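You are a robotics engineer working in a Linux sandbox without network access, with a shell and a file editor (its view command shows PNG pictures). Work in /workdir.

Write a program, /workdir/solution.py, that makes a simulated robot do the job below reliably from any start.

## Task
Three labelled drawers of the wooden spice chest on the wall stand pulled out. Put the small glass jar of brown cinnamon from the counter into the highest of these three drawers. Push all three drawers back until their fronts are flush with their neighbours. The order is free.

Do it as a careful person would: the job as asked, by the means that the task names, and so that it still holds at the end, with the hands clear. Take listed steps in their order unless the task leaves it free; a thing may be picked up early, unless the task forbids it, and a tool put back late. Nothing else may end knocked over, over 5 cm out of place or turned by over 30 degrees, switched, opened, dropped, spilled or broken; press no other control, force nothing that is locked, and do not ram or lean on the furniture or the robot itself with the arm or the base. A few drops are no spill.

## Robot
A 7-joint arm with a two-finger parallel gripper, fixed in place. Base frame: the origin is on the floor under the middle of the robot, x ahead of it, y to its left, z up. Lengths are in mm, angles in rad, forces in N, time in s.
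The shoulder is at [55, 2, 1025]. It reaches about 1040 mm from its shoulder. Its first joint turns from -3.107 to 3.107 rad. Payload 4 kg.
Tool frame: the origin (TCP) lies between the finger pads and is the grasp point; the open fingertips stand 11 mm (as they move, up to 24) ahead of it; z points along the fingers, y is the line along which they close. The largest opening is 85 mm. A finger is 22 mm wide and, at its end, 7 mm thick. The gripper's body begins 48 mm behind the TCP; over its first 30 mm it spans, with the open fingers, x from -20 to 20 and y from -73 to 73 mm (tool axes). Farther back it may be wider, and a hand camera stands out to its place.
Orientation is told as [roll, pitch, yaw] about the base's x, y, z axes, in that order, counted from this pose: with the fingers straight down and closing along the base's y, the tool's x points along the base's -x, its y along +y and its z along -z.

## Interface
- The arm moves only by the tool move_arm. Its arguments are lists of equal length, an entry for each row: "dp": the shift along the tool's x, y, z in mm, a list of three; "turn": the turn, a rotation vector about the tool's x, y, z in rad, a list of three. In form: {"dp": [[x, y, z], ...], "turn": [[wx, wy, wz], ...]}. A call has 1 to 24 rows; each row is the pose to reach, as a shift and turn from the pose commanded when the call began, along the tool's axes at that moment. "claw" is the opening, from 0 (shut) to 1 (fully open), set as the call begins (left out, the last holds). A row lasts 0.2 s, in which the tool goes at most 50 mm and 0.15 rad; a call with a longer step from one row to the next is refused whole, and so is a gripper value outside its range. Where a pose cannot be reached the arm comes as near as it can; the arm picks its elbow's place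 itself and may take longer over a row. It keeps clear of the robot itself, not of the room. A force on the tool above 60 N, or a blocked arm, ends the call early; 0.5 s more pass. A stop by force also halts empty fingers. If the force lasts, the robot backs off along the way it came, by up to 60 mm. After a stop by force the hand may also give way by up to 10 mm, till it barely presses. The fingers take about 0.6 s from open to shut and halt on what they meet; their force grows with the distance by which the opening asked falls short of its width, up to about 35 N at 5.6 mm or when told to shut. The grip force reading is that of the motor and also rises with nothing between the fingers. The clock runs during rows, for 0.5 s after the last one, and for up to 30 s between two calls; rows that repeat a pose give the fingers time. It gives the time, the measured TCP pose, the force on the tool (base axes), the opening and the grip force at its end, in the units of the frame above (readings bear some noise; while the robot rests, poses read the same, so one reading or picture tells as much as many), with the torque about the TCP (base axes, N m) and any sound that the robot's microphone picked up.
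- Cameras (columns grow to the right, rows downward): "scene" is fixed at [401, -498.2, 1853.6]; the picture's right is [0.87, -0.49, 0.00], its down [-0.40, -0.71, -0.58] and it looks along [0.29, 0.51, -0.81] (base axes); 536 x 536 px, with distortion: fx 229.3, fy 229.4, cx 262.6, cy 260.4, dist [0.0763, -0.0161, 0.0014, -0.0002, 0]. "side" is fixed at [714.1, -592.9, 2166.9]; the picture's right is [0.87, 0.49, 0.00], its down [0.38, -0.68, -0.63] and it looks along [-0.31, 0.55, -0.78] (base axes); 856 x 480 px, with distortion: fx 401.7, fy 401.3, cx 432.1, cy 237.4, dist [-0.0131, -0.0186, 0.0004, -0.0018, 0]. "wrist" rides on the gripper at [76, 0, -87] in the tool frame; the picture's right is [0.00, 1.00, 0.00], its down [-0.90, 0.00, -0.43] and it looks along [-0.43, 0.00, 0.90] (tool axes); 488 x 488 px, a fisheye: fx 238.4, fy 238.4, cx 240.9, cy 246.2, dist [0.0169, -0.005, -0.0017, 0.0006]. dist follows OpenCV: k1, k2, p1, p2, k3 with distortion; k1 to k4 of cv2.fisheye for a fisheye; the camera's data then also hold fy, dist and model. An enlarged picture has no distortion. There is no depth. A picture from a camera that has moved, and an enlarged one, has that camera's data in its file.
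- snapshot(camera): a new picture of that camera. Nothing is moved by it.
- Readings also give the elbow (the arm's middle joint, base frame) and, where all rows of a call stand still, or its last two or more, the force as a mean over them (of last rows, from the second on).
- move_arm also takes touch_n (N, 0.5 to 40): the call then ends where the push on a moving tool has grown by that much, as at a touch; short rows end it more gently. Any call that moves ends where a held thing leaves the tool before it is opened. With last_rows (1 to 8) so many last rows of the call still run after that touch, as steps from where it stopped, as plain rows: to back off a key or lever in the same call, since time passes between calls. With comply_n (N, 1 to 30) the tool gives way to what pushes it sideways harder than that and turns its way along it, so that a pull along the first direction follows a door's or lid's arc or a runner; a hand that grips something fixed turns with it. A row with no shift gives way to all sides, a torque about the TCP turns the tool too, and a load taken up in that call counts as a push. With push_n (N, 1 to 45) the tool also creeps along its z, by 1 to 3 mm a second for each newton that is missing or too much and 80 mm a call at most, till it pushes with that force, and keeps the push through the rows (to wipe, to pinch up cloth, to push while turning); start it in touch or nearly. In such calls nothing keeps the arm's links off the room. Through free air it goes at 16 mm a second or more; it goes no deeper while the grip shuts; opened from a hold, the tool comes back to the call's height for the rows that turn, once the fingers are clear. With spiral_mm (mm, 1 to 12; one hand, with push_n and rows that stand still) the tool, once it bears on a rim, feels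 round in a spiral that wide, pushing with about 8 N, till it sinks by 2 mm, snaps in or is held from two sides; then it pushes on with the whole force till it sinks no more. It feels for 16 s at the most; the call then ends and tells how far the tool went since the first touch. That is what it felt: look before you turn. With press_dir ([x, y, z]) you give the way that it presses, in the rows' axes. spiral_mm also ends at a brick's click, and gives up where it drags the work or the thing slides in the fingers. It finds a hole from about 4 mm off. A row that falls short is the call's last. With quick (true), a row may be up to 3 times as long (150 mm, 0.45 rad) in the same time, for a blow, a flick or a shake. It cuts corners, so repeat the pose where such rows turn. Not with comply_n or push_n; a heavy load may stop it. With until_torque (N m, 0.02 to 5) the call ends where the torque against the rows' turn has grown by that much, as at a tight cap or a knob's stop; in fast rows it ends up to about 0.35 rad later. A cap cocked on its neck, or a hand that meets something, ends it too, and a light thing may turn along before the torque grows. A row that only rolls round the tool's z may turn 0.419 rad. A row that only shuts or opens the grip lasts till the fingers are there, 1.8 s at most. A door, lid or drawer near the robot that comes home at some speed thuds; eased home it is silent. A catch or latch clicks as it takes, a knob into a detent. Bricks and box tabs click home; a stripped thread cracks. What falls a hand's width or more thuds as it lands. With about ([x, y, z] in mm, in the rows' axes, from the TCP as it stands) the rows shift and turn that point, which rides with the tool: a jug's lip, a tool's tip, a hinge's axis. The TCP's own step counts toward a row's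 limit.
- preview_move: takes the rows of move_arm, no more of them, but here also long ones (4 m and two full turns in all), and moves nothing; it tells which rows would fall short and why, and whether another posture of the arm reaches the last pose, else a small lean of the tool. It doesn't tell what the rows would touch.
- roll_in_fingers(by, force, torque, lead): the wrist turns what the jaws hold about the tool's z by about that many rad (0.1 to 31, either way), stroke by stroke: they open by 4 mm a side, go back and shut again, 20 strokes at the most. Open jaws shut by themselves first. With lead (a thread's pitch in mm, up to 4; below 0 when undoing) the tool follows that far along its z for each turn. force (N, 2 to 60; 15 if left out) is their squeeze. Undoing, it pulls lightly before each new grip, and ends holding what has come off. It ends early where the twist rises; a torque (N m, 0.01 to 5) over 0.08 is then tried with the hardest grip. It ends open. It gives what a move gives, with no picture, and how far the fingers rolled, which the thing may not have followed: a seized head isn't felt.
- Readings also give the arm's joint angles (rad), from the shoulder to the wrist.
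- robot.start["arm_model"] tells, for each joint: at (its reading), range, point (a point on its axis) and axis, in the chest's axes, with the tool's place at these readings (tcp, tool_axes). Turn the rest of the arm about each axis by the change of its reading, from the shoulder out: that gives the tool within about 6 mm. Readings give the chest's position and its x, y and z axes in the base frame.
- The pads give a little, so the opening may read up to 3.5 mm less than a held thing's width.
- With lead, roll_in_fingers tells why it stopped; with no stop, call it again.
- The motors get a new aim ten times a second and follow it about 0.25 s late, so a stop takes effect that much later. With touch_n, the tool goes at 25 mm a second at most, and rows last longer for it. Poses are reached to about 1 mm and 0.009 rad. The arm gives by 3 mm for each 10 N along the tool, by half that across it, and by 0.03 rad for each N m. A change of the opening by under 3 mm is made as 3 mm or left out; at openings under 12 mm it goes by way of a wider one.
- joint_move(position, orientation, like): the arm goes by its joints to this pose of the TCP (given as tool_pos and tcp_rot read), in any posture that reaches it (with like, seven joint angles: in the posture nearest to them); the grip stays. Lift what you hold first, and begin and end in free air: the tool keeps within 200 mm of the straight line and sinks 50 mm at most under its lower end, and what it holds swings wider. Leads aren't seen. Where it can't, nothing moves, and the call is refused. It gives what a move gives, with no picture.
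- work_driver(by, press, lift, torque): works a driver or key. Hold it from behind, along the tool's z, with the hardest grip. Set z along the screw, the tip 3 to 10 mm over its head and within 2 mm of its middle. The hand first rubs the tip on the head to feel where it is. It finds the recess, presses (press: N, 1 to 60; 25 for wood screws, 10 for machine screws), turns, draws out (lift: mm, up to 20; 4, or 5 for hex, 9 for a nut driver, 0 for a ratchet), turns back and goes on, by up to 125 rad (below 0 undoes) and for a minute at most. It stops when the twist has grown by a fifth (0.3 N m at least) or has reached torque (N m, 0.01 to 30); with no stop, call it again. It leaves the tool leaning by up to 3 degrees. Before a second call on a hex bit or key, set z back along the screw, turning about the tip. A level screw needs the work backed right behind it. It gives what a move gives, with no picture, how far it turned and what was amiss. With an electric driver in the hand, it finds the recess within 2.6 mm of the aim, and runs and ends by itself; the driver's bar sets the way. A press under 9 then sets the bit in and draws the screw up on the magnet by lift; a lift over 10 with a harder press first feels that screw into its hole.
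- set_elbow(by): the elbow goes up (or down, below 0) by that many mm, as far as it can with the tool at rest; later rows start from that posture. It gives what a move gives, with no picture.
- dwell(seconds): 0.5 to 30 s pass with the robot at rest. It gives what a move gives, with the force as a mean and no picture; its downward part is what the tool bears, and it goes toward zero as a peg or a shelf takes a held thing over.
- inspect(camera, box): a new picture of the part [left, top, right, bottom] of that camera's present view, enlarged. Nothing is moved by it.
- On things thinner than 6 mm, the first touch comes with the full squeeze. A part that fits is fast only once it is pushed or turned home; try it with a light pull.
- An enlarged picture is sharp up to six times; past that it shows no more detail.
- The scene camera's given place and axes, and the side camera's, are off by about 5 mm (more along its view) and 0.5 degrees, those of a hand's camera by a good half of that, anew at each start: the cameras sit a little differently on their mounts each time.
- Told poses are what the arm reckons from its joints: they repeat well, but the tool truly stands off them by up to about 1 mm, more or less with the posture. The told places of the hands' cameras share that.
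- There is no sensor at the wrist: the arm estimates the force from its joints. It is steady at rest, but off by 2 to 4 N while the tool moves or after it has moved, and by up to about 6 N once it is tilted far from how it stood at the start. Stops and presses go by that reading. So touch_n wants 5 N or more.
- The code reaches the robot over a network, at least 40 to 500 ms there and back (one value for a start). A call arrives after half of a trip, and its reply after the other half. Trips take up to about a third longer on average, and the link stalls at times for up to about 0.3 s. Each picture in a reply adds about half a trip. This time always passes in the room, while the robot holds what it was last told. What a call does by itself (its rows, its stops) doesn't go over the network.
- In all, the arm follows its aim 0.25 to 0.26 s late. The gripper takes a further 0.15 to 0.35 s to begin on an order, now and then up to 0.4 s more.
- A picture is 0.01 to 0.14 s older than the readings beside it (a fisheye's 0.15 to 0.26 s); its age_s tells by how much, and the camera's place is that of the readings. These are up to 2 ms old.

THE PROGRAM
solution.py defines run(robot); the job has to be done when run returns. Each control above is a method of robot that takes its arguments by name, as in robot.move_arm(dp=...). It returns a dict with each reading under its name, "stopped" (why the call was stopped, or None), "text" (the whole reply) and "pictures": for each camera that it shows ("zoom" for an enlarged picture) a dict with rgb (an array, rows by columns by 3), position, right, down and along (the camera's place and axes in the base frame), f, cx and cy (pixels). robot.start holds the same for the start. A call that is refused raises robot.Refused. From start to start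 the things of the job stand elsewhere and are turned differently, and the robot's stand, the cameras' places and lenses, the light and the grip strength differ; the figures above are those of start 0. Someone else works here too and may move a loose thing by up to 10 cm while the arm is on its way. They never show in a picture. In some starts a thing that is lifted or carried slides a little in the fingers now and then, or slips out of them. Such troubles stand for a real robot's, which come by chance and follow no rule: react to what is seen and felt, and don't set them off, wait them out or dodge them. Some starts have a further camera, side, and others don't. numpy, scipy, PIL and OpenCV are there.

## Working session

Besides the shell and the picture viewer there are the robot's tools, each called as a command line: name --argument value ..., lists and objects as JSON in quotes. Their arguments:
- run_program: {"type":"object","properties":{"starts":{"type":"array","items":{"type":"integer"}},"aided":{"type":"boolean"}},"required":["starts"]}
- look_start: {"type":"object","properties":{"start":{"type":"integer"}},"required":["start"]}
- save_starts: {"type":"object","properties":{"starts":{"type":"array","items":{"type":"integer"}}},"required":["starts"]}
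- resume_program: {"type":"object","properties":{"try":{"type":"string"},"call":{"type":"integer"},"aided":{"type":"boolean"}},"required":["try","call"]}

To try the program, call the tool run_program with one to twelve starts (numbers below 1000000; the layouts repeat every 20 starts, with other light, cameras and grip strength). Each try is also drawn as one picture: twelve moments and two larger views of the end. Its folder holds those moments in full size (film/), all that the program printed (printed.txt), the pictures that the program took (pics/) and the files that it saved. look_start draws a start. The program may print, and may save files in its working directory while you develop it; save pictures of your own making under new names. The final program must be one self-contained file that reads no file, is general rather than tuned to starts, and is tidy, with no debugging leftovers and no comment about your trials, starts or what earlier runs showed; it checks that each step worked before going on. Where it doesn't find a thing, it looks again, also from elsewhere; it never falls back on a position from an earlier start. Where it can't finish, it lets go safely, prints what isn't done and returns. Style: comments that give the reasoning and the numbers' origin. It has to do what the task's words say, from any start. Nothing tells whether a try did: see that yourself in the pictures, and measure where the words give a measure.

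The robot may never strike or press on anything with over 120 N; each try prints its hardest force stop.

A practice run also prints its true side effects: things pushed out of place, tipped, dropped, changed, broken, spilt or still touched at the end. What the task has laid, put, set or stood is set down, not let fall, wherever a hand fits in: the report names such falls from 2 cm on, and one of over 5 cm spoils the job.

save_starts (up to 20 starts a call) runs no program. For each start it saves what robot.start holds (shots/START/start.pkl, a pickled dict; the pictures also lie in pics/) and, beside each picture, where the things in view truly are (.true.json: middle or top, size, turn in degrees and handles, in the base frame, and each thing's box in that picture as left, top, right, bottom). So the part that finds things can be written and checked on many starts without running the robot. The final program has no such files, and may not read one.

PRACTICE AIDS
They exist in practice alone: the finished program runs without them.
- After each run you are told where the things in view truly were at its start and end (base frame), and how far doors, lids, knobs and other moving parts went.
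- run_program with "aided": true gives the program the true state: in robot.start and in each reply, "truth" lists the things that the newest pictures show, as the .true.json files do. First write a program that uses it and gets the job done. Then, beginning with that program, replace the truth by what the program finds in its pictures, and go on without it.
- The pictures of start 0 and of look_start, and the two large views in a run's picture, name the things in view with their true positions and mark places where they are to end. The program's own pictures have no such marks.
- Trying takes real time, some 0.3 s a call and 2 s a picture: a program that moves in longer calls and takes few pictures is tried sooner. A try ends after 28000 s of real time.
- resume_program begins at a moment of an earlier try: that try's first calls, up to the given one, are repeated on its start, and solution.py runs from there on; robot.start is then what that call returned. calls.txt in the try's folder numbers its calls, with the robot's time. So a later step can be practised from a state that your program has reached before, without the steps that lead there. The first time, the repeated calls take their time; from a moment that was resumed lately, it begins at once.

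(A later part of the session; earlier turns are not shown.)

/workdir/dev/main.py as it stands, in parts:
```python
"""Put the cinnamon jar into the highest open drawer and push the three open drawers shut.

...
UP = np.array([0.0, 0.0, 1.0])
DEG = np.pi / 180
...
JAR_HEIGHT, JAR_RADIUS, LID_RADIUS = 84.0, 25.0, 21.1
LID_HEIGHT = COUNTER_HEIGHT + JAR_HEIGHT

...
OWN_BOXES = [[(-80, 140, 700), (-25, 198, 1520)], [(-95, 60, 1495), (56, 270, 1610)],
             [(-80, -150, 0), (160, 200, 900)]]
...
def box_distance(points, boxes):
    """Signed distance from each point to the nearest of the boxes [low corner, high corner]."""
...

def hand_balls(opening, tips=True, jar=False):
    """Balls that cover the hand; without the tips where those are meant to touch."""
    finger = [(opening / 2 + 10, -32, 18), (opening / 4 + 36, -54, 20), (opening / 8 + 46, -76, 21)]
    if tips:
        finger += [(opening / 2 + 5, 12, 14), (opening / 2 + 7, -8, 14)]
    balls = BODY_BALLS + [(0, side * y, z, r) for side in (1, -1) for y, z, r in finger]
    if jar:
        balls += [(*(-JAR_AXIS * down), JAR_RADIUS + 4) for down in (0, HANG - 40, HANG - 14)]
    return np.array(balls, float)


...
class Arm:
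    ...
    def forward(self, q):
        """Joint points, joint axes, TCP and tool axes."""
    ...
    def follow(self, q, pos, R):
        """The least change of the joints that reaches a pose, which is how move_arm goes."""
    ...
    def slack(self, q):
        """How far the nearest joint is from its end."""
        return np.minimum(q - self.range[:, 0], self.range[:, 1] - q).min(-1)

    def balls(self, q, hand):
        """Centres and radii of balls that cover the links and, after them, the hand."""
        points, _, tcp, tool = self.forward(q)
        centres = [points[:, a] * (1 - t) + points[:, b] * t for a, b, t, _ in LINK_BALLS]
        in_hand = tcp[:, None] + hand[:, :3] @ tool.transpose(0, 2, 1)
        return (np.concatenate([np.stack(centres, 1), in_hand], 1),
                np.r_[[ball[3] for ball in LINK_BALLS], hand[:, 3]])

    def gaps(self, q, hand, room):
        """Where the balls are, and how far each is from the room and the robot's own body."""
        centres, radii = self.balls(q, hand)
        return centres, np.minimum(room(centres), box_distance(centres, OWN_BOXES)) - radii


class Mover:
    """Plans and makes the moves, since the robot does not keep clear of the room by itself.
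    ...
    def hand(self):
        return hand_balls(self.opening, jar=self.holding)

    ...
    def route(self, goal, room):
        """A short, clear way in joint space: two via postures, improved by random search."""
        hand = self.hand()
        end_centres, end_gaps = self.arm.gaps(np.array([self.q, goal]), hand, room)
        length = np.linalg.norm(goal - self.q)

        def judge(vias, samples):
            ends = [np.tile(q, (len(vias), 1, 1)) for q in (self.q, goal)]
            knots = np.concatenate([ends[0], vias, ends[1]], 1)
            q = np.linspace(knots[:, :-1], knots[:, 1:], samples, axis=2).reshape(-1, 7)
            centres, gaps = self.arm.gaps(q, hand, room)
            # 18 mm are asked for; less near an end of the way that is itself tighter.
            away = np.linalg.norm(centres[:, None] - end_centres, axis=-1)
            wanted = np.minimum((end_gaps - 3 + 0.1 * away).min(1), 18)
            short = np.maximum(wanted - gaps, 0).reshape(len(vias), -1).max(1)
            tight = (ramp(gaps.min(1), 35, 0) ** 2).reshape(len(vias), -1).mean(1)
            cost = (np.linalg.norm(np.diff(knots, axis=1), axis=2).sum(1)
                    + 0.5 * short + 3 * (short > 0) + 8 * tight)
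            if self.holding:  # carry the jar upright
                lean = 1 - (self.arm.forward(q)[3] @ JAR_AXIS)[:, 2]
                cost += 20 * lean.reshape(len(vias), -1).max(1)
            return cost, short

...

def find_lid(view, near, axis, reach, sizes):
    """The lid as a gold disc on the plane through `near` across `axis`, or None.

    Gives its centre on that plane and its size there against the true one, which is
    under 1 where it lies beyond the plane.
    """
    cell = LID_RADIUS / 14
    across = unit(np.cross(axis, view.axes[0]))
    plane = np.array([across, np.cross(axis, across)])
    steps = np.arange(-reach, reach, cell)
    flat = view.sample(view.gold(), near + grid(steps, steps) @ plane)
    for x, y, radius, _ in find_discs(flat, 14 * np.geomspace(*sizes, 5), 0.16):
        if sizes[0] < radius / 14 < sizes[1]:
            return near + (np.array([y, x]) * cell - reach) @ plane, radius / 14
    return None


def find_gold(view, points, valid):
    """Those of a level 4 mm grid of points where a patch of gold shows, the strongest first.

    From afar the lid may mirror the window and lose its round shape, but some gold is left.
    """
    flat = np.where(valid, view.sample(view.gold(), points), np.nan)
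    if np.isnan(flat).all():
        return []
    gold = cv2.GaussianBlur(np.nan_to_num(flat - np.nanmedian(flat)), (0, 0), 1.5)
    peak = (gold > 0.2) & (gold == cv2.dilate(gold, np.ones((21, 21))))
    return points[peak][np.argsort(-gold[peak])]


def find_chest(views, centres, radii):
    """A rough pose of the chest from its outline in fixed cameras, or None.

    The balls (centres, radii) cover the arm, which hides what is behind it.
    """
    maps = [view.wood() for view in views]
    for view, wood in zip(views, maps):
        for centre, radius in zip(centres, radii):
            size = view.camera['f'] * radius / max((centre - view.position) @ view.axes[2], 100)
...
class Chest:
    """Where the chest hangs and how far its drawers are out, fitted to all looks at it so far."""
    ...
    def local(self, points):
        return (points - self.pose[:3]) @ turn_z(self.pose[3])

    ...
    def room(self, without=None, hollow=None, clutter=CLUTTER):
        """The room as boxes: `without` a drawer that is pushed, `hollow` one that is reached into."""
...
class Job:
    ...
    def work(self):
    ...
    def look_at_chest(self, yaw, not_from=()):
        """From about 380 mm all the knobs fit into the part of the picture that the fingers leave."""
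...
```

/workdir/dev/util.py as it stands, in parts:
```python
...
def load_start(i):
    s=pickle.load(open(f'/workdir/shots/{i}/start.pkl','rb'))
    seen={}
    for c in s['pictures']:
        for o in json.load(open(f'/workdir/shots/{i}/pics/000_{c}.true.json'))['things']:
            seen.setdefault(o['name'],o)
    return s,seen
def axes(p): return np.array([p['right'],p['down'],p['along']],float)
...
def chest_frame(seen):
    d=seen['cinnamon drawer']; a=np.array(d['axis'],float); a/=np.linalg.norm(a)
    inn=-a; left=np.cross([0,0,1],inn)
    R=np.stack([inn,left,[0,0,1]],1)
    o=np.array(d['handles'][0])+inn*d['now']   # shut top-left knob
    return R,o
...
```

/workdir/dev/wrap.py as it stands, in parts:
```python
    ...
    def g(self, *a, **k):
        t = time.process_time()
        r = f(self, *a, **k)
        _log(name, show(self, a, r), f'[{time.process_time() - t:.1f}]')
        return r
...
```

```bash
cd /workdir; cat runs/010_start0/log.txt; echo; echo ------; cut -c1-230 runs/010_start1/log.txt
```

```text
   move_arm 2.5 [ 373.7   -3.5 1129.2] F [ 0.   0.1 -0.1] w 0.0   q [-2.0, -0.53, -1.21, 1.57, -0.5, 1.75, -2.4]
locate_chest pose [ 472.5  512.3 1296. ] 44.9 mount [0. 0. 0. 0. 0. 0.] out {} seen [0, 0, 0, 0, 0, 0, 0, 0, 0, 0, 0, 0] ERR [-5.6  3.4  0. ] [0.6]
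route (None, 2.9) [0.4]
route (None, 2.8) [0.4]
route (None, 3.0) [0.4]
route (None, 2.7) [0.4]
route (None, 3.4) [0.5]
route (None, 3.9) [0.5]
route (None, 2.9) [0.4]
route (None, 4.0) [0.6]
go_to_best None [3.9]
------
   move_arm 2.5 [ 215.3 -174.5 1129.1] F [ 1.  -0.5 -0.9] w 85.2   q [-0.58, -0.2, 0.2, 1.77, 0.04, 1.57, -2.36]
   move_arm 4.3 [ 215.7 -174.6 1129.1] F [ 1.2 -0.4 -0.8] w 0.0   q [-0.58, -0.2, 0.2, 1.77, 0.04, 1.58, -2.36]
locate_chest pose [ 442.9  178.  1296. ] 0.3 mount [0. 0. 0. 0. 0. 0.] out {} seen [0, 0, 0, 0, 0, 0, 0, 0, 0, 0, 0, 0] ERR [-9.1  3.   0. ] [0.6]
route (3, 2.9) [0.6]
   joint_move 7.6 [ 215.9 -125.9 1146.2] F [-0.3 -1.8 -1.2] w 0.0   q [-0.28, -0.4, 0.31, 1.83, 0.03, 1.56, -1.77]
   joint_move 10.0 [ 206.6  -89.1 1151.3] F [ 0.9  0.1 -1.9] w 0.0   q [0.11, -0.6, 0.46, 1.89, 0.05, 1.56, -1.22]
   joint_move 12.5 [ 208.7  -83.7 1206.9] F [ 1.7 -0.5 -2.7] w 0.0   q [0.0, -0.73, 0.41, 1.83, -0.04, 1.51, -0.66]
   joint_move 14.9 [ 194.5  -74.7 1270.1] F [ 2.6  1.7 -3. ] w 0.0   q [-0.06, -0.87, 0.36, 1.77, -0.11, 1.47, -0.13]
   joint_move 17.3 [ 186.8  -48.2 1279.5] F [ 3.2  0.6 -3. ] w 0.0   q [-0.2, -0.92, 0.23, 1.78, -0.14, 1.45, 0.39]
travel True [0.0]
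go_to_best (array([ 0.8,  0. , -0.6]), 38) [0.7]
  snap 0 ([-14.0, -518.0, 909.0], 0) 120.0
add_look pose [ 446.2  175.4 1296.7] 0.1 mount [-0.   1.1  2.7 -0.5 -0.   0. ] out {(0, 0): 119.8, (1, 2): 99.8, (2, 1): 79.4} seen [1, 1, 1, 1, 1, 1, 1, 1, 0, 1, 1, 1] ERR [-5.8  0.4  0.7] [0.6]
route (1, 2.0) [0.0]
   joint_move 21.0 [ 167.8 -134.4 1239. ] F [ 3.1  1.  -1.4] w 0.0   q [0.02, -0.9, 0.88, 1.83, -0.28, 1.52, 1.05]
   joint_move 23.7 [ 155.2 -202.  1186.1] F [ 2.4 -0.1 -1.3] w 0.0   q [0.21, -0.89, 1.49, 1.86, -0.42, 1.58, 1.7]
travel True [0.0]
go_to_best (array([ 0.8,  0.5, -0.2]), 42) [0.1]
  snap 1 ([-14.0, -518.0, 909.0], 0) 120.0
add_look pose [ 450.7  173.6 1296.1] -0.0 mount [ 1.2 -1.7  4.8 -0.4  0.1  0.1] out {(0, 0): 120.1, (1, 2): 99.8, (2, 1): 79.7} seen [2, 2, 1, 2, 2, 2, 2, 2, 1, 2, 2, 2] ERR [-1.3 -1.4  0.1] [0.6]
survey [(0, 0), (2, 1), (1, 2)] [2.1]
   move_arm 25.5 [ 155.  -201.2 1185.8] F [ 2.9 -0.1 -1.2] w 0.0   q [0.21, -0.9, 1.49, 1.86, -0.42, 1.58, 1.7]
route (1, 2.7) [0.0]
   joint_move 28.3 [ 221.1 -114.3 1164.7] F [ 0.7 -1.5 -0.8] w 0.0   q [0.19, -0.88, 0.95, 2.04, -0.24, 1.31, 1.03]
   joint_move 31.0 [ 260.4  -41.  1127.8] F [ 2.   0.  -0.5] w 0.0   q [0.13, -0.84, 0.42, 2.22, -0.08, 1.06, 0.4]
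   joint_move 33.7 [ 281.1   23.5 1089. ] F [ 2.6 -0.1 -1.8] w 0.0   q [0.1, -0.82, -0.1, 2.4, 0.09, 0.79, -0.23]
travel True [0.0]
go_to_best (array([ 0.7, -0. , -0.7]), 42) [0.1]
  snap 2 ([-14.0, -518.0, 909.0], 0) 120.0
add_look pose [ 450.7  173.7 1296.3] 0.0 mount [ 1.3 -2.3  4.7 -0.5  0.   0.1] out {(0, 0): 119.8, (1, 2): 100.5, (2, 1): 79.8} seen [2, 2, 2, 2, 2, 3, 2, 2, 2, 2, 2, 2] ERR [-1.3 -1.3  0.3] [0.4]
   move_arm 35.2 [ 295.6   23.6 1090.2] F [ 1.9  1.1 -1.8] w 0.0   q [0.08, -0.77, -0.1, 2.39, 0.09, 0.74, -0.23]
   move_arm 40.5 [ 407.    23.8 1089.2] F [-2.3  1.2 -2.8] w 0.0   q [0.04, -0.41, -0.08, 2.31, 0.14, 0.46, -0.22]
   move_arm 44.7 [ 421.6   23.5 1089.1] F [-2.2  0.2 -2.3] w 0.0 stopped in row 18: the force on the tool changed by as much as was asked; the commanded po  q [0.04, -0.36, -0.07, 2.28, 0.13, 0.45, -0.21]
   move_arm 46.2 [ 361.5   23.8 1088.3] F [ 3.1  0.9 -1.9] w 0.0   q [0.06, -0.55, -0.08, 2.37, 0.11, 0.55, -0.21]
  snap 3 ([-14.0, -518.0, 909.0], 0) 120.0
add_look pose [ 450.6  173.7 1296.4] 0.0 mount [ 0.9 -1.9  4.9 -0.4  0.1  0.2] out {(0, 0): 119.7, (1, 2): 0.8, (2, 1): 79.9} seen [2, 2, 3, 2, 2, 1, 2, 2, 3, 2, 2, 2] ERR [-1.4 -1.3  0.4] [0.4]
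push None [1.0]
   move_arm 47.7 [ 362.3   23.7 1088.5] F [ 2.6  1.  -1.9] w 0.0   q [0.06, -0.55, -0.07, 2.36, 0.11, 0.55, -0.21]
route (3, 1.2) [0.3]
   joint_move 49.7 [ 325.4  -18.8 1080.3] F [ 3.1  0.2 -1.4] w 0.0   q [0.03, -0.63, 0.07, 2.36, 0.05, 0.7, 0.03]
   joint_move 51.2 [ 298.   -66.4 1097. ] F [ 3.1  2.3 -2.3] w 0.0   q [-0.11, -0.75, 0.21, 2.37, -0.03, 0.74, 0.26]
   joint_move 53.4 [ 299.6 -126.3 1192.2] F [ 3.7  0.3 -3.7] w 0.0   q [-0.07, -0.81, 0.52, 2.19, -0.21, 0.82, 0.7]
travel True [0.0]
go_to_best (array([ 0.8,  0. , -0.5]), 42) [0.4]
  snap 4 ([-14.0, -518.0, 909.0], 0) 120.0
add_look pose [ 450.7  173.9 1296.2] 0.0 mount [ 0.8 -2.1  5.1 -0.4  0.1  0.2] out {(0, 0): 119.6, (1, 2): 0.6, (2, 1): 80.5} seen [2, 3, 4, 2, 3, 2, 2, 3, 3, 2, 3, 3] ERR [-1.3 -1.1  0.2] [0.6]
   move_arm 55.0 [ 314.3 -126.5 1191.7] F [ 3.4  0.8 -2.1] w 0.0   q [-0.05, -0.77, 0.52, 2.18, -0.22, 0.78, 0.7]
   move_arm 59.5 [ 405.9 -126.5 1191.5] F [-2.3 -0.2 -1.8] w 0.0   q [0.1, -0.55, 0.54, 2.16, -0.31, 0.56, 0.7]
   move_arm 63.6 [ 420.1 -126.4 1191.9] F [-0.7  1.3 -2.4] w 0.0 stopped in row 17: the force on the tool changed by as much as was asked; the commanded po  q [0.13, -0.51, 0.55, 2.14, -0.32, 0.53, 0.69]
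   move_arm 65.1 [ 360.4 -125.2 1191.5] F [ 3.3  1.4 -2.2] w 0.0   q [0.02, -0.66, 0.52, 2.18, -0.26, 0.65, 0.68]
  snap 5 ([-14.0, -518.0, 909.0], 0) 120.0
add_look pose [ 450.4  174.1 1296.3] 0.0 mount [ 0.4 -1.9  5.  -0.4  0.1  0.2] out {(0, 0): 119.6, (1, 2): 0.4, (2, 1): 0.1} seen [2, 3, 4, 2, 4, 3, 2, 1, 3, 2, 4, 4] ERR [-1.6 -0.9  0.3] [0.5]
push None [1.6]
   move_arm 67.5 [ 360.9 -125.5 1191.4] F [ 4.   2.1 -2.3] w 76.4   q [0.02, -0.66, 0.51, 2.18, -0.26, 0.65, 0.68]
route (1, 2.0) [0.0]
   joint_move 70.1 [ 228.4 -370.7 1130.3] F [ 2.4  0.8 -2.3] w 76.4   q [-0.18, -0.19, 1.16, 1.82, -0.32, 1.03, 0.53]
   joint_move 72.6 [ -18.9 -421.3 1191.4] F [ 2.4 -0.2 -0.3] w 76.4   q [-0.35, 0.24, 1.79, 1.45, -0.35, 1.41, 0.35]
travel True [0.0]
go_to_best (array([-0.1, -0.3, -0.9]), 90) [0.1]
  snap 6 ([-14.0, -518.0, 909.0], 0) 120.0
route (1, 1.3) [0.0]
   joint_move 74.8 [ -31.1 -463.6 1187.6] F [ 3.   1.1 -2.5] w 76.4   q [-0.15, -0.12, 1.77, 1.54, -0.28, 1.14, 0.69]
   joint_move 76.7 [ -16.7 -520.3 1132.9] F [ 3.6  0.7 -1.8] w 76.4   q [0.13, -0.44, 1.89, 1.63, -0.26, 0.89, 1.08]
travel True [0.0]
go_to_best (array([ 0.4, -0.6, -0.7]), 72) [0.1]
  snap 7 ([-14.0, -518.0, 909.0], 0) 120.0
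see_jar [ -15.8 -517.9  951. ] [0.1]
   move_arm 77.9 [ -16.5 -518.4 1133.4] F [ 3.6  1.1 -2.5] w 76.4   q [0.12, -0.44, 1.89, 1.63, -0.27, 0.89, 1.08]
   move_arm 79.6 [ -15.1 -517.2 1052.6] F [ 2.8  1.  -2.1] w 76.4   q [0.16, -0.55, 1.92, 1.81, -0.21, 0.66, 1.14]
  snap 8 ([-14.0, -518.0, 909.0], 0) 120.0
see_jar [ -15.8 -517.7  951. ] [0.0]
   move_arm 80.9 [ -15.8 -518.  1017.9] F [ 3.2  1.2 -1. ] w 76.4   q [0.2, -0.6, 1.97, 1.87, -0.2, 0.57, 1.18]
  snap 9 ([-14.0, -518.0, 909.0], 0) 120.0
see_jar [ -15.9 -517.5  951. ] [0.1]
   move_arm 83.0 [ -16.5 -517.4  991.2] F [ 3.5  0.9 -1.4] w 76.4   q [0.22, -0.65, 1.99, 1.92, -0.18, 0.49, 1.2]
  snap 10 ([-14.0, -518.0, 909.0], 0) 120.0
see_jar [ -15.7 -517.6  951. ] [0.0]
   move_arm 85.0 [ -15.6 -517.8  962.7] F [ 2.2  0.5 -1.1] w 76.4   q [0.25, -0.7, 2.02, 1.95, -0.15, 0.42, 1.22]
  snap 11 ([-14.0, -518.0, 909.0], 0) 120.0
see_jar [ -15.8 -517.9  951. ] [0.0]
   move_arm 87.2 [ -16.1 -518.4  933. ] F [ 3.2  0.6 -1.7] w 76.4   q [0.28, -0.77, 2.06, 1.98, -0.12, 0.34, 1.23]
  snap 12 ([-14.0, -518.0, 909.0], 0) 120.0
see_jar [ -15.6 -517.7  951. ] [0.0]
   move_arm 88.3 [ -15.7 -516.7  933.2] F [ 3.5  1.2 -2.5] w 76.4   q [0.28, -0.76, 2.06, 1.99, -0.12, 0.34, 1.23]
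come_down True [0.3]
   move_arm 90.1 [ -15.6 -516.8  933.4] F [ 3.4  1.3 -2.1] w 49.6   q [0.28, -0.76, 2.06, 1.99, -0.12, 0.34, 1.23]
  snap 13 ([-14.0, -518.0, 909.0], 0) 120.0
lid_in_hand 18.175254358151 [0.0]
   move_arm 91.4 [ -15.7 -516.7  944.8] F [ 3.6  1.2 -5.1] w 49.6   q [0.26, -0.74, 2.04, 1.98, -0.13, 0.37, 1.22]
  snap 14 ([-14.0, -518.0, 921.0], 0) 120.0
lid_in_hand 18.271916243787732 [0.0]
   move_arm 93.1 [ -15.7 -516.9  975.6] F [ 3.5 -0.5 -6.4] w 49.6   q [0.24, -0.67, 2.02, 1.94, -0.18, 0.45, 1.23]
  snap 15 ([-14.0, -518.0, 951.0], 0) 120.0
lid_in_hand 17.491761685441507 [0.0]
   move_arm 95.0 [ -16.  -516.9 1035.4] F [ 3.6  2.  -5.5] w 49.6   q [0.18, -0.57, 1.94, 1.84, -0.21, 0.61, 1.16]
  snap 16 ([-15.0, -519.0, 1011.0], 0) 120.0
lid_in_hand 17.908656564761287 [0.0]
   move_arm 97.1 [ -15.2 -516.9 1135.9] F [ 4.9  1.3 -4.9] w 49.6   q [0.11, -0.44, 1.87, 1.63, -0.26, 0.89, 1.07]
  snap 17 ([-14.0, -519.0, 1111.0], 0) 120.0
lid_in_hand 17.354463758854283 [0.0]
pick_up True [0.7]
route (3, 3.2) [0.7]
   joint_move 100.8 [ 234.5 -473.7 1324.2] F [ 3.2  2.  -4.6] w 49.6   q [0.57, -0.43, 1.43, 1.14, 0.18, 1.31, 0.54]
   joint_move 103.1 [ 332.5 -325.2 1486.7] F [ 3.9  1.2 -4.5] w 49.6   q [1.0, -0.4, 1.03, 0.65, 0.56, 1.72, 0.04]
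   joint_move 105.5 [ 428.8   42.9 1519.3] F [ 2.1 -0.6 -3.4] w 49.6   q [1.58, -0.26, 0.72, 0.67, 0.61, 1.74, -0.12]
   joint_move 107.7 [ 389.7  174.7 1449. ] F [ 2.9  1.1 -2.7] w 49.6   q [1.87, -0.2, 0.63, 0.91, 0.76, 1.78, -0.57]
travel True [0.0]
go_to_best (array([ 0.7,  0.2, -0.7]), 11) [0.9]
  snap 18 ([392.0, 175.0, 1425.0], 0) 120.0
lid_in_hand 20.483233062805635 [0.0]
   move_arm 109.9 [ 417.7  173.9 1441.7] F [ 1.2  0.9 -4.3] w 49.6   q [1.87, -0.19, 0.76, 0.92, 0.69, 1.7, -0.51]
   move_arm 114.5 [ 430.8  173.8 1350.8] F [ 2.2  1.1 -2.7] w 49.6   q [1.82, -0.34, 0.64, 1.35, 0.79, 1.49, -0.75]
  snap 19 ([432.0, 174.0, 1327.0], 0) 120.0
lid_in_hand 20.976236287545532 [0.0]
   move_arm 116.1 [ 430.3  173.  1336.9] F [ 2.   1.6 -2.8] w 49.6   q [1.81, -0.36, 0.62, 1.41, 0.8, 1.46, -0.78]
   move_arm 118.3 [ 429.8  173.9 1329.4] F [ 3.1  1.  -2. ] w 49.6 stopped in row 8: the force on the tool changed by as much as was asked; the commanded pos  q [1.79, -0.36, 0.61, 1.44, 0.8, 1.44, -0.79]
  snap 20 ([431.0, 174.0, 1305.0], 0) 120.0
lid_in_hand 21.246715930427996 [0.0]
lower_onto True [0.1]
   move_arm 119.9 [ 429.7  173.3 1329.7] F [ 2.1  0.7 -1.8] w 68.4   q [1.79, -0.36, 0.61, 1.44, 0.8, 1.44, -0.79]
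   move_arm 123.0 [ 328.3  161.3 1392.5] F [ 3.3  1.  -1.8] w 68.4   q [1.71, -0.35, 0.24, 1.26, 0.84, 1.78, -0.86]
  snap 21 ([432.0, 174.0, 1305.0], 0) 120.0
stand_in None [1.0]
   move_arm 124.9 [ 328.4  161.2 1392.5] F [ 3.3  0.8 -2.5] w 0.0   q [1.71, -0.35, 0.24, 1.26, 0.84, 1.78, -0.85]
route (3, 1.2) [0.3]
   joint_move 129.1 [ 412.5 -161.  1421.5] F [ 4.6  3.6 -2.5] w 0.0   q [0.61, -0.52, 0.68, 1.34, 0.11, 1.17, -0.2]
travel False [0.0]
route (3, 2.3) [0.3]
   joint_move 131.7 [ 303.9   34.9 1389.5] F [ 3.3 -0.6 -1.2] w 0.0   q [1.13, -0.86, 0.28, 1.59, 0.34, 1.26, -0.56]
   joint_move 133.3 [ 253.6   87.9 1333.5] F [ 2.5 -0.7  0.7] w 0.0   q [1.42, -0.94, 0.16, 1.73, 0.44, 1.33, -0.63]
   joint_move 135.1 [ 265.2  125.7 1281.8] F [ 1.7 -0.7 -0.7] w 0.0   q [1.56, -0.82, 0.01, 1.91, 0.73, 1.38, -0.95]
   joint_move 137.1 [ 259.6  166.8 1294. ] F [ 2.5 -0.7 -2.2] w 0.0   q [1.76, -0.71, -0.17, 2.09, 1.08, 1.46, -1.33]
travel True [0.0]
go_to_best (array([ 0.8,  0.5, -0.3]), 40) [0.7]
  snap 22 ([432.0, 174.0, 1305.0], 0) 120.0
add_look pose [ 450.7  173.6 1296.4] 0.0 mount [ 0.8 -2.3  5.  -0.4  0.1  0.2] out {(0, 0): 119.5, (1, 2): 0.4, (2, 1): 0.1} seen [3, 3, 5, 3, 5, 3, 2, 1, 3, 2, 4, 4] ERR [-1.3 -1.4  0.4] [0.5]
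   move_arm 138.7 [ 274.4  166.5 1293.9] F [ 2.2  0.1 -2.2] w 0.0   q [1.76, -0.72, -0.12, 2.1, 1.1, 1.43, -1.31]
   move_arm 144.2 [ 392.7  166.1 1294.4] F [ 0.5  0.  -2.1] w 0.0   q [1.9, -0.8, 0.31, 2.08, 1.31, 1.24, -1.14]
   move_arm 145.4 [ 407.1  166.4 1294.6] F [-0.9  1.  -2.4] w 0.0   q [1.91, -0.81, 0.36, 2.08, 1.34, 1.21, -1.12]
   move_arm 149.8 [ 422.3  166.6 1294.5] F [-1.7 -0.5 -0.7] w 0.0 stopped in row 19: the force on the tool changed by as much as was asked; the commanded po thud q [1.93, -0.81, 0.41, 2.06, 1.36, 1.18, -1.1]
   move_arm 151.2 [ 362.9  166.2 1293.9] F [ 3.5  1.  -2.8] w 0.0   q [1.86, -0.78, 0.21, 2.1, 1.26, 1.28, -1.18]
  snap 23 ([552.0, 174.0, 1305.0], 0) -0.0
add_look pose [ 450.5  173.6 1296.3] 0.0 mount [ 0.8 -2.1  5.  -0.4  0.1  0.2] out {(0, 0): -0.3, (1, 2): 0.4, (2, 1): 0.1} seen [1, 3, 5, 3, 5, 3, 2, 1, 3, 2, 4, 4] ERR [-1.5 -1.4  0.3] [0.4]
push None [1.7]
route (1, 2.8) [0.0]
   joint_move 154.7 [ 345.3  -19.9 1256.6] F [ 3.1  2.  -2.3] w 0.0   q [1.16, -0.83, 0.21, 1.94, 0.8, 1.34, -0.66]
   joint_move 157.1 [ 236.   -89.8 1263.1] F [ 3.3  0.6 -2.2] w 0.0   q [0.55, -0.88, 0.21, 1.77, 0.38, 1.48, -0.22]
   joint_move 159.5 [ 147.5  -51.4 1318.8] F [ 3.1  1.2 -1.9] w 0.0   q [-0.05, -0.94, 0.19, 1.61, -0.02, 1.61, 0.22]
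travel True [0.0]
go_to_best (array([ 0.8,  0. , -0.6]), 35) [0.1]
  snap 24 ([552.0, 174.0, 1305.0], 0) -0.0
add_look pose [ 450.5  173.7 1296. ] 0.0 mount [ 0.5 -1.8  5.3 -0.4  0.1  0.2] out {(0, 0): -0.0, (1, 2): 0.3, (2, 1): 0.2} seen [1, 4, 6, 4, 6, 1, 3, 1, 4, 3, 5, 5] ERR [-1.5 -1.3  0. ] [0.6]
```

View /workdir/runs/010_start1/film.png

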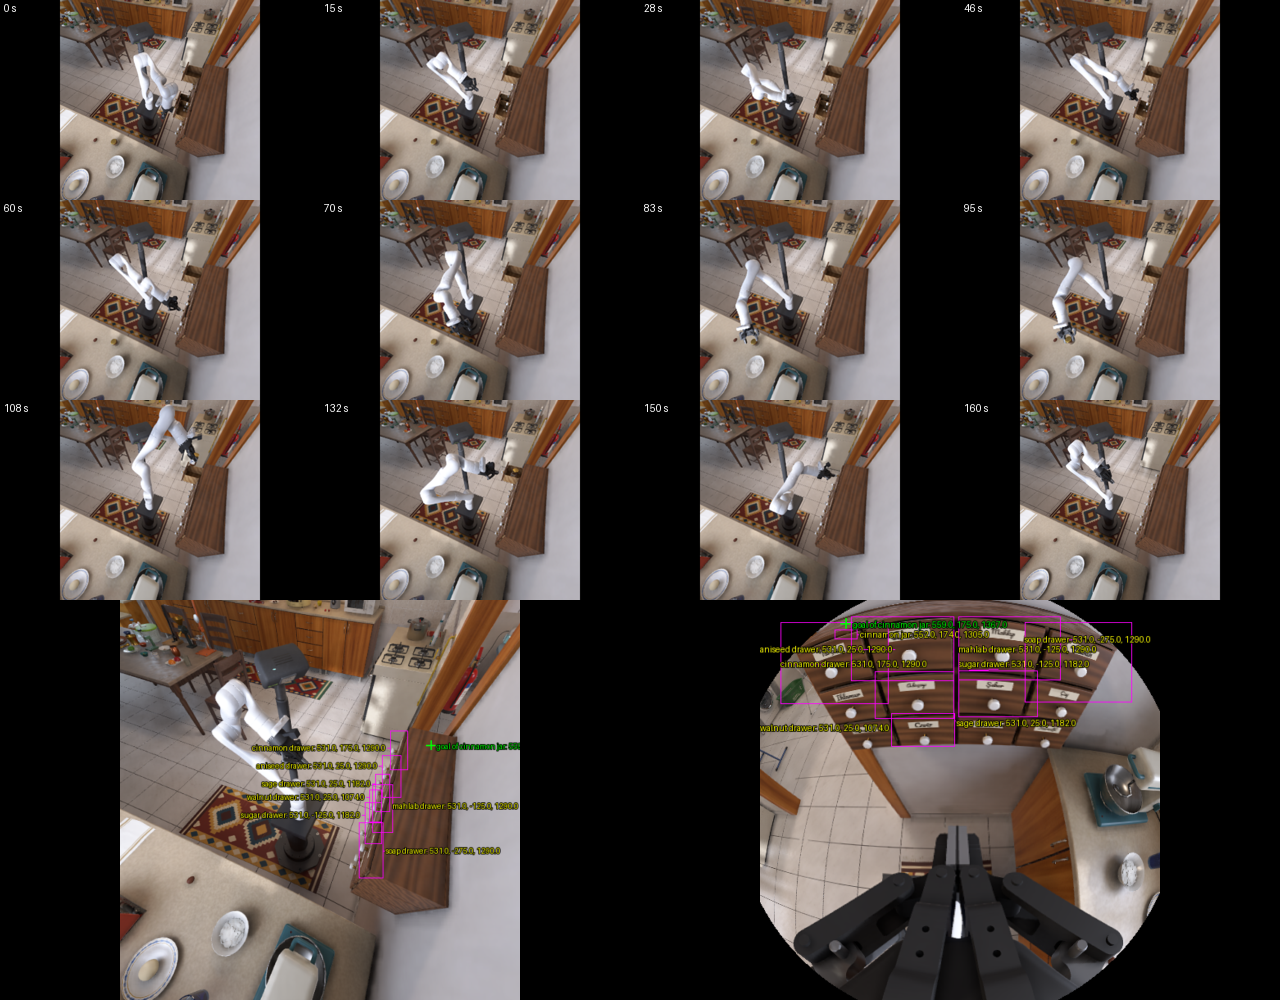

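```bash
cd /workdir/dev && cat > t_r0.py <<'E'
from util import *
exec(open('main.py').read())
np.set_printoptions(precision=2,suppress=True,linewidth=200)
class R_:
    class Refused(Exception): pass
for i in range(20):
    s,seen=load_start(i); R,o=chest_frame(seen); h=np.arctan2(R[1,0],R[0,0])
    r=R_(); r.start=s; m=Mover(r); m.opening=0
    c=Chest(np.r_[o,h])
    cen,rad=m.arm.balls(m.q,m.hand())
    g1=(c.room()(cen)-rad)[0]; g2=(box_distance(cen,OWN_BOXES)-rad)[0]
    print(i,m.q,'room',g1.min().round(),g1.argmin(),'own',g2.min().round(),g2.argmin(), c.local(m.pos))
E
python3 t_r0.py; cat fake.py
```

```text
0 [-2.   -0.53 -1.21  1.57 -0.5   1.75 -2.4 ] room 74.0 0 own 68.0 1 [-440.18 -291.47 -166.8 ]
1 [-0.5   0.    0.09  1.59  0.    1.55 -2.55] room -86.0 26 own 22.0 6 [-127.7 -349.1 -166.9]
2 [ 0.08  0.31  0.44  1.24 -0.13  1.62 -2.81] room 86.0 33 own 102.0 6 [-420.24 -636.82 -166.8 ]
3 [-0.52  0.31  0.28  1.23 -0.09  1.61 -2.36] room -109.0 25 own 126.0 6 [-105.1 -411.7 -166.4]
4 [-2.07 -0.46 -1.27  1.57 -0.44  1.71 -2.37] room -34.0 25 own 69.0 6 [-180.  -214.  -166.5]
5 [-0.49  0.31  0.27  1.23 -0.08  1.62 -2.4 ] room -118.0 26 own 125.0 6 [ -96.4 -399.8 -166.7]
6 [-2.02 -0.53 -1.21  1.57 -0.5   1.75 -2.37] room 74.0 0 own 71.0 1 [-444.84 -295.71 -166.5 ]
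7 [ 2.06 -0.64  1.12  1.62  0.58  1.79  2.25] room 68.0 0 own 185.0 0 [-468.67 -316.85 -166.2 ]
8 [ 0.64  0.29 -0.04  1.24  0.01  1.61  2.46] room -16.0 10 own 65.0 6 [ -50.6  195.7 -166.6]
9 [-2.06 -0.48 -1.25  1.57 -0.46  1.72 -2.37] room 65.0 25 own 73.0 1 [-279.4 -206.7 -166.6]
10 [-2.08 -0.44 -1.29  1.57 -0.42  1.69 -2.38] room 80.0 0 own 65.0 6 [-331.1 -172.2 -166.6]
11 [ 1.48 -0.18  1.32  1.62  0.18  1.56  2.98] room 87.0 38 own 82.0 6 [-378.7 -189.6 -166.8]
12 [ 2.   -0.54  1.19  1.62  0.5   1.72  2.35] room 75.0 0 own 178.0 0 [-412.6  -360.34 -167.  ]
13 [ 0.    0.3   0.28  1.24 -0.08  1.61 -2.88] room 46.0 26 own 102.0 6 [-259.7 -155.5 -166.8]
14 [-1.97 -0.5  -1.24  1.57 -0.47  1.73 -2.44] room 76.0 0 own 65.0 1 [-328.7 -225.6 -167.1]
15 [-2.08 -0.45 -1.28  1.57 -0.43  1.7  -2.38] room 80.0 0 own 67.0 6 [-330.6 -169.2 -166.6]
16 [ 0.61  0.3  -0.13  1.24  0.04  1.61  2.41] room 37.0 12 own 67.0 6 [-158.3  204.7 -166.3]
17 [-0.35  0.42 -0.91  1.21  0.33  1.65  2.65] room -1.0 25 own 156.0 0 [-212.8   62.8 -166.3]
18 [ 0.62  0.3  -0.16  1.24  0.05  1.61  2.37] room 46.0 11 own 68.0 6 [-167.8  215.5 -166.6]
19 [-0.05 -0.    0.04  1.59  0.    1.55 -3.06] room 65.0 26 own 22.0 6 [-279.3 -200.2 -166.8]
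import util, sys, time, io, contextlib, os
import numpy as np
def make(ns,i):
    s,seen=util.load_start(i); s=dict(s); s['truth']=list(seen.values())
    arm=ns['Arm'](s); Rot=ns['Rot']; FD=ns['FINGERS_DOWN']
    class F:
        class Refused(Exception): pass
        start=s; q=np.array(s['joint angles']); w=85; t=0; trace=[]
        def rep(self):
            _,_,p,R=arm.forward(self.q)
            return {'time':self.t,'joint angles':self.q.tolist(),'tool_pos':p[0].tolist(),'tcp_rot':Rot.from_matrix(R[0]@FD).as_euler('xyz').tolist(),'contact_force':[0,0,0],'grip_width':self.w,'stopped':None}
        def joint_move(self,position,orientation,like):
            self.t+=1+np.abs(like-self.q).max()*1.5; self.q=np.array(like); return self.rep()
        def move_arm(self,dp,turn,claw=None,touch_n=None):
            _,_,p,R=arm.forward(self.q)
            if touch_n: dp=dp[:len(dp)//2+1]
            for d,t in zip(dp,turn):
                q,ok=arm.follow(self.q[None],p[0]+R[0]@d,R[0]@Rot.from_rotvec(t).as_matrix()); self.q=q[0]
                if not ok[0] or arm.slack(self.q)<0: print('FAKE: short',self.q)
            if claw is not None: self.w=claw*85
            self.t+=0.5+0.2*len(dp); return self.rep()
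        def snapshot(self,camera): return {'pictures':{camera:None},'truth':[]}
        def inspect(self,camera,box): return {'pictures':{'zoom':None}}
    return F()
if __name__=='__main__':
    ns={}; exec(open('p_motion.py').read()+open('p_aided.py').read(),ns)
    for i in map(int,sys.argv[1:]):
        f=make(ns,i); b=io.StringIO(); t=time.time()
        try:
            with contextlib.redirect_stdout(b): ns['run'](f)
            e='ok'
        except ns['Trouble'] as x: e=x
        L=b.getvalue().splitlines()
        print(i,e,round(f.t),'cpu',round(time.time()-t),'|',' '.join(l.replace('np.float64','') for l in L if l.startswith(('gap','look','push','place','FAKE')))[:400])
        print('     ',[(l.split()[1], *[round(float(v),1) for v in __import__('re').findall(r'64\((-?[\d.]+)',l)[1:]]) for l in L if l.startswith('ranked')],[tuple(l.split()[2:4]) for l in L if l.startswith('route')])
```

```bash
cd /workdir/dev && cat > t_r1.py <<'E'
from util import *
exec(open('main.py').read())
np.set_printoptions(precision=2,suppress=True,linewidth=200)
class R_:
    class Refused(Exception): pass
s,seen=load_start(0); R,o=chest_frame(seen); h=np.arctan2(R[1,0],R[0,0])
r=R_(); r.start=s; j=Job(r); m=j.move; m.opening=0
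j.chest=Chest(np.r_[472.5,512.3,1296,44.9*DEG])
old=Mover.route
def route(self,goal,room):
    w=old(self,goal,room)
    q=np.linspace(self.q,goal,30); cen,g=self.arm.gaps(q,self.hand(),room)
    print(goal,w is not None,g.min(1).round(),g.argmin(1)[g.min(1).argmin()], cen[g.min(1).argmin(),g.argmin(1)[g.min(1).argmin()]])
    return None
Mover.route=route
try: j.look_at_chest(-25)
except Trouble: pass
print(m.arm.range)
E
python3 t_r1.py
```

```text
[-0.64  0.38 -2.31  2.04  1.42  1.43 -1.72] False [68. 63. 53. 42. 32. 24. 17. 11.  7.  3.  0. -3. -5. -7. -5.  1.  9. 16. 22. 29. 37. 45. 50. 56. 62. 67. 70. 73. 75. 64.] 6 [  37.36   53.65 1441.89]
[-1.12  0.28 -2.58  2.04  1.32  1.18 -1.65] False [68. 65. 58. 48. 39. 32. 24. 18. 13.  8.  4.  1. -2. -4. -6. -7. -5. -1.  6. 14. 18. 24. 30. 36. 39. 42. 47. 49. 50. 53.] 6 [  44.71   52.67 1442.39]
[-1.09  0.57 -2.63  1.62  0.98  1.45 -0.84] False [68. 65. 53. 41. 31. 22. 14.  7.  2. -2. -5. -7. -5.  3. 13. 20. 29. 40. 46. 53. 61. 63. 67. 69. 69. 69. 65. 63. 58. 53.] 6 [  51.47   54.39 1442.33]
[-0.77  0.31 -2.26  1.61  1.06  1.41 -1.22] False [68. 64. 55. 44. 35. 27. 20. 14. 10.  6.  3. -0. -3. -5. -7. -5. -1.  1.  5. 10. 16. 23. 26. 30. 34. 40. 41. 42. 45. 45.] 6 [  37.78   55.05 1441.73]
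[-1.82  0.78 -2.45  2.03  0.34  0.63  0.14] False [68. 66. 54. 43. 33. 23. 14.  7.  0. -5. -5.  2. 13. 28. 40. 42. 45. 49. 54. 61. 70. 79. 81. 77. 74. 71. 67. 63. 58. 54.] 6 [  62.47   40.84 1443.93]
[ 0.39 -0.63 -0.08  2.14 -0.16  0.52  0.13] False [ 68.  60.  51.  41.  31.  20.   3. -13. -29. -45. -61. -76. -84. -76. -80. -67. -54. -40. -28. -16.  -4.   9.  19.  29.  38.  41.  45.  50.  56.  62.] 5 [ -55.52  170.14 1338.9 ]
[-1.58  0.4  -2.57  1.7   0.63  1.   -0.54] False [68. 66. 59. 50. 41. 33. 26. 19. 13.  7.  2. -2. -5. -7. -6. -1.  6. 16. 24. 31. 39. 46. 50. 56. 59. 60. 62. 61. 59. 57.] 6 [  59.65   55.36 1442.3 ]
[ 0.72 -0.62  0.01  2.14  0.34  0.54 -0.38] False [ 68.  59.  49.  37.  25.   9. -10. -28. -46. -63. -80. -79. -83. -71. -57. -42. -28. -17.  -3.   8.  18.  27.  29.  31.  35.  40.  46.  52.  59.  66.] 7 [ -49.98  164.99 1386.21]
[[-3.05  3.05]
 [-2.2   2.2 ]
 [-3.05  3.05]
 [ 0.03  2.53]
 [-3.05  3.05]
 [-2.04  2.04]
 [-3.05  3.05]]
```

```bash
cd /workdir/dev && cat > fake2.py <<'E'
"""kinematic fake: tests the planner of main.py with true perception"""
import util, sys, time, numpy as np
np.set_printoptions(precision=2,suppress=True,linewidth=200)
def trial(i,seed,src,verbose=False):
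    ns={}; exec(src,ns)
    Rot=ns['Rot']; FD=ns['FINGERS_DOWN']; UP=ns['UP']
    s,seen=util.load_start(i); R,o=util.chest_frame(seen); h=np.arctan2(R[1,0],R[0,0])
    rng=np.random.default_rng(seed*100+i)
    arm=ns['Arm'](s)
    jar=np.array(seen['cinnamon jar']['centre'],float); jar[2]=ns['LID_HEIGHT']
    if seed%2: 
        a=rng.uniform(0,7); jar[:2]+=rng.uniform(40,100)*np.array([np.cos(a),np.sin(a)])
    true=ns['Chest'](np.r_[o,h]); true.surveyed=True; true.out={(0,0):120.,(1,2):100.,(2,1):80.}
    L=[]; st=dict(mingap=99,own=99,length=0,routes=[],fail=0)
    class F:
        class Refused(Exception): pass
        start=s; q=np.array(s['joint angles']); w=85; t=0
        def rep(self):
            _,_,p,R=arm.forward(self.q)
            return {'time':self.t,'joint angles':self.q.tolist(),'tool_pos':p[0].tolist(),'tcp_rot':Rot.from_matrix(R[0]@FD).as_euler('xyz').tolist(),'contact_force':[0,0,0],'grip_width':self.w,'stopped':None}
        def joint_move(self,position,orientation,like):
            qs=np.linspace(self.q,like,12)
            c,r=arm.balls(qs,ns['hand_balls'](self.w,jar=job.move.holding))
            st['mingap']=min(st['mingap'],(true.room()(c)-r).min()); st['own']=min(st['own'],(ns['box_distance'](c,ns['OWN_BOXES'])-r).min())
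            st['length']+=np.linalg.norm(like-self.q)
            self.t+=1+np.abs(like-self.q).max()*2; self.q=np.array(like); return self.rep()
        def move_arm(self,dp,turn,claw=None,touch_n=None):
            _,_,p,R=arm.forward(self.q)
            if touch_n and len(dp)>8 and np.linalg.norm(dp[0])<2.1: dp=dp[:len(dp)//2+1]
            for d,t in zip(dp,turn):
                q,ok=arm.follow(self.q[None],p[0]+R[0]@d,R[0]@Rot.from_rotvec(t).as_matrix()); self.q=q[0]
                if not ok[0] or arm.slack(self.q)<0: L.append(f'short {self.q}')
            if claw is not None:
                self.w=claw*85
                if claw==0 and np.linalg.norm(p[0]-jar)<30: self.w=49.6
            self.t+=0.5+0.2*len(dp); return self.rep()
        def dwell(self,seconds): return self.rep()
    Job,Chest,Mover=ns['Job'],ns['Chest'],ns['Mover']
    ns['View']=lambda p:None
    ns['find_chest']=lambda *a: np.r_[o+R@[rng.uniform(-30,20),rng.uniform(-20,20),0],h+rng.normal(0,0.02)]
    class V:
        def __init__(s_): s_.position=job.move.pos+job.move.axes@ns['CAMERA']
        def mounted(s_,e): return s_
    Job.picture=lambda s_:V()
    err=R@[rng.normal(0,1.5),rng.normal(0,1.5),0]
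    def add_look(c,v):
        c.looks.append(0); c.pose=np.r_[o+err,h]
        for d in true.out:
            if c.since[d]: true.out[d]=min(true.out[d],0.3)
        c.out.update(true.out)
        for d in c.seen: c.seen[d]+=1
    Chest.add_look=add_look
    ns['find_gold']=lambda *a:[jar+[3,3,0]]
    Job.see_jar=lambda s_,near:jar.copy()
    Job.lid_in_hand=lambda s_:18.
    ns['find_lid']=lambda *a:(0,1)
    oldr=Mover.route
    def route(m,goal,room):
        w=oldr(m,goal,room)
        if w is None: st['fail']+=1
        else: st['routes'].append((round(float(np.linalg.norm(goal-m.q)),1),round(float(np.linalg.norm(np.diff([m.q,*w],axis=0),axis=1).sum()),1)))
        return w
    Mover.route=route
    f=F(); job=Job(f); job.move.random=np.random.default_rng(seed); t=time.time()
    try: job.work(); e='ok'
    except ns['Trouble'] as x: e=f'TROUBLE {x}'
    print(i,seed,e,f't {f.t:.0f} cpu {time.time()-t:.0f} len {st["length"]:.0f} gap {st["mingap"]:.0f} own {st["own"]:.0f} nofind {st["fail"]}',' '.join(f'{a}>{b}' if b>a+0.6 else f'{a}' for a,b in st['routes']),L[:2],flush=True)
if __name__=='__main__':
    from multiprocessing import Pool
    src=open('main.py').read()
    starts=eval(sys.argv[1]); seeds=eval(sys.argv[2])
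    with Pool(2) as p: p.starmap(trial,[(i,k,src) for i in starts for k in seeds],1)
E
python3 - <<'E'
s=open('/workdir/dev/main.py').read()
s=s.replace('''    def gaps(self, q, hand, room):
        """Where the balls are, and how far each is from the room and the robot's own body."""
        centres, radii = self.balls(q, hand)
        return centres, np.minimum(room(centres), box_distance(centres, OWN_BOXES)) - radii''','''    def gaps(self, q, hand, room, own=0):
        """Where the balls are, and how far each is from the room and (plus `own`) from the robot."""
        centres, radii = self.balls(q, hand)
        return centres, np.minimum(room(centres), box_distance(centres, OWN_BOXES) + own) - radii''')
s=s.replace('''        hand = self.hand()
        end_centres, end_gaps = self.arm.gaps(np.array([self.q, goal]), hand, room)''','''        hand = self.hand()
        own = 15  # the robot guards its own body, and its elbow has to pass close under its head
        end_centres, end_gaps = self.arm.gaps(np.array([self.q, goal]), hand, room, own)''')
s=s.replace("centres, gaps = self.arm.gaps(q, hand, room)\n            # 18","centres, gaps = self.arm.gaps(q, hand, room, own)\n            # 18")
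open('/workdir/dev/main.py','w').write(s)
E
export OMP_NUM_THREADS=1 OPENBLAS_NUM_THREADS=1; time python3 fake2.py 'range(20)' '[0,1]'
```

```text
0 1 ok t 112 cpu 4 len 20 gap 12 own 3 nofind 0 2.8 2.9 2.3 1.6 2.6 1.1 1.8 2.0 1.6 []
0 0 ok t 118 cpu 4 len 22 gap 13 own 4 nofind 0 2.9>3.6 3.2 2.3 1.6 2.6 1.5 2.1>3.0 2.0 1.6 []
1 1 ok t 118 cpu 2 len 21 gap 12 own 1 nofind 0 2.9 1.9 3.0 1.5 2.0 1.2 3.2 1.2 2.8 []
1 0 ok t 118 cpu 3 len 21 gap 12 own 1 nofind 0 2.9 1.9 3.0 1.5 2.0 1.2 3.2>4.0 1.2 2.8 []
2 1 TROUBLE found no way to look at the chest t 125 cpu 12 len 24 gap 11 own 4 nofind 8 2.8>3.7 3.2>5.4 2.9 1.8 2.0 1.1 3.6>4.6 1.6 []
2 0 TROUBLE found no way to look at the chest t 131 cpu 14 len 27 gap 13 own 4 nofind 11 2.7>3.7 3.4>6.4 4.0 2.6 2.0 1.1 3.4>4.6 1.6 []
3 0 ok t 109 cpu 2 len 18 gap 12 own 5 nofind 0 2.7 2.0 2.6 0.8 1.6 1.1 1.9 1.3 2.7 []
3 1 ok t 113 cpu 3 len 19 gap 12 own 12 nofind 0 2.3 3.7 2.6 0.8 1.6 1.0 2.1 1.3 2.8 []
4 0 ok t 115 cpu 3 len 20 gap 12 own 5 nofind 0 3.4>5.7 2.4 3.1 0.7 1.4 1.2 1.7 1.6 1.6 []
4 1 ok t 111 cpu 4 len 19 gap 12 own 3 nofind 0 3.4>4.7 2.3 3.1 0.7 1.4 1.3 1.6 1.6 1.6 []
5 0 ok t 107 cpu 2 len 17 gap 12 own 5 nofind 0 2.9 1.8 2.6 0.8 1.6 1.0 1.8 1.3 2.8 []
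5 1 ok t 110 cpu 3 len 18 gap 12 own 13 nofind 0 3.0 1.8 2.7 0.8 1.6 1.2 1.8 1.3 3.0 []
6 0 ok t 117 cpu 3 len 20 gap 12 own 3 nofind 0 2.9>3.6 3.2 2.3 1.6 2.6 0.9 1.6 2.0 1.6 []
6 1 ok t 114 cpu 3 len 20 gap 13 own 3 nofind 0 2.9>3.6 3.1 2.3 1.6 2.6 0.8 1.5 2.0 1.6 []
7 0 ok t 121 cpu 4 len 23 gap 13 own 18 nofind 0 3.3 3.1 4.6 1.8 2.0 1.0 1.8 2.4 2.3 []
7 1 ok t 122 cpu 4 len 23 gap 13 own 17 nofind 0 3.3 3.2 4.6 1.7 2.0 0.9 1.9 2.4 2.3 []
8 0 ok t 106 cpu 3 len 19 gap 12 own 5 nofind 0 2.3>3.1 0.8 2.5 1.0 2.1 1.3 2.6 1.6 2.8 []
8 1 ok t 124 cpu 4 len 24 gap 12 own 7 nofind 0 2.3>3.0 0.7 2.6 1.1 2.1 1.1 2.2>3.2 4.3>6.0 3.8 []
9 0 ok t 123 cpu 5 len 23 gap 12 own 3 nofind 0 2.4 3.5 2.2 1.9 1.5 1.0 2.8 2.5 3.2 []
9 1 ok t 120 cpu 5 len 22 gap 12 own 3 nofind 0 2.4 3.4 2.2 1.9 1.5 1.1 2.6 2.6 3.2 []
10 0 ok t 114 cpu 4 len 20 gap 13 own 3 nofind 0 2.4 3.3 1.8 0.9 2.2 0.9 2.0 2.1 2.2 []
11 0 ok t 116 cpu 3 len 22 gap 13 own 3 nofind 0 3.9 2.9 1.7 0.6 2.1 1.3 2.0 5.2 2.2 []
10 1 ok t 113 cpu 4 len 20 gap 12 own 3 nofind 0 2.4 3.2 1.7 0.9>1.6 2.2 0.9 2.0 2.1 2.1 []
12 0 ok t 114 cpu 4 len 21 gap 12 own 10 nofind 0 2.6 2.3 3.9 2.5 1.7 0.9 2.8 1.9 1.4 []
11 1 ok t 114 cpu 4 len 19 gap 6 own 4 nofind 0 4.1 3.1 1.7 0.6 2.1 1.3 1.9 0.9 2.7 []
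13 0 ok t 110 cpu 2 len 20 gap 12 own 4 nofind 0 2.5 3.2 2.2 1.5 2.5 1.0 2.2 3.1 1.9 []
12 1 ok t 109 cpu 3 len 19 gap 12 own 10 nofind 0 2.2 1.5 3.9 2.5 1.7 1.0 2.6 1.9 1.4 []
13 1 ok t 119 cpu 4 len 23 gap 13 own 9 nofind 0 2.5 3.3 2.3 0.7 1.9 0.7 4.5>6.3 3.1 1.9 []
14 0 ok t 119 cpu 5 len 23 gap 11 own 3 nofind 0 2.7 3.0 2.2 1.5 1.6 0.9 2.6 3.7>4.4 3.0 []
14 1 ok t 127 cpu 5 len 26 gap 11 own 3 nofind 0 3.4>4.4 3.1 2.9 2.1 1.7 1.2 2.5 4.9 3.0 []
15 0 ok t 115 cpu 4 len 20 gap 13 own 3 nofind 0 2.5 3.4 1.7 0.9 2.2 1.1 2.4 2.1 2.2 []
15 1 ok t 114 cpu 4 len 20 gap 13 own 3 nofind 0 2.5 3.2 1.7 1.3 2.1 0.9 2.1 2.1 2.2 []
16 0 ok t 119 cpu 3 len 21 gap 12 own 7 nofind 0 3.0 3.0 1.9 1.3 2.5 0.9 3.2>4.1 1.4 2.0 []
16 1 ok t 106 cpu 3 len 18 gap 12 own 11 nofind 0 2.3 2.0 1.9 1.2 2.6 1.0 3.1 1.4 2.0 []
17 0 ok t 115 cpu 4 len 21 gap 12 own 3 nofind 0 3.2>4.0 2.1 2.3 1.8 2.2 0.5 3.5>4.7 1.8 1.0 []
17 1 ok t 124 cpu 5 len 23 gap 12 own 3 nofind 0 3.1>3.8 2.0 2.2 1.8 2.2 0.5 3.6>4.5 1.7 2.9>4.1 []
18 0 ok t 115 cpu 3 len 20 gap 12 own 9 nofind 0 2.9 2.9 1.9 1.3 2.5 1.0 3.0 1.4 2.0 []
18 1 ok t 112 cpu 3 len 20 gap 12 own 5 nofind 0 2.3 2.0 1.9 1.2 2.6 1.4 3.5>4.3 1.4 2.0 []
19 0 ok t 113 cpu 4 len 20 gap 12 own 3 nofind 0 2.1 3.5 2.6 1.0 1.4 1.1 2.4 3.4 2.0 ['short [-0.05 -0.    0.04  1.59  0.    1.55 -3.06]']
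19 1 ok t 116 cpu 4 len 20 gap 12 own 4 nofind 0 2.3 3.3 2.6 1.0 1.4 1.0 2.4 3.4 2.0 ['short [-0.05 -0.    0.04  1.59  0.    1.55 -3.06]']
real	1m22.646s
user	2m34.951s
sys	0m6.440s
```

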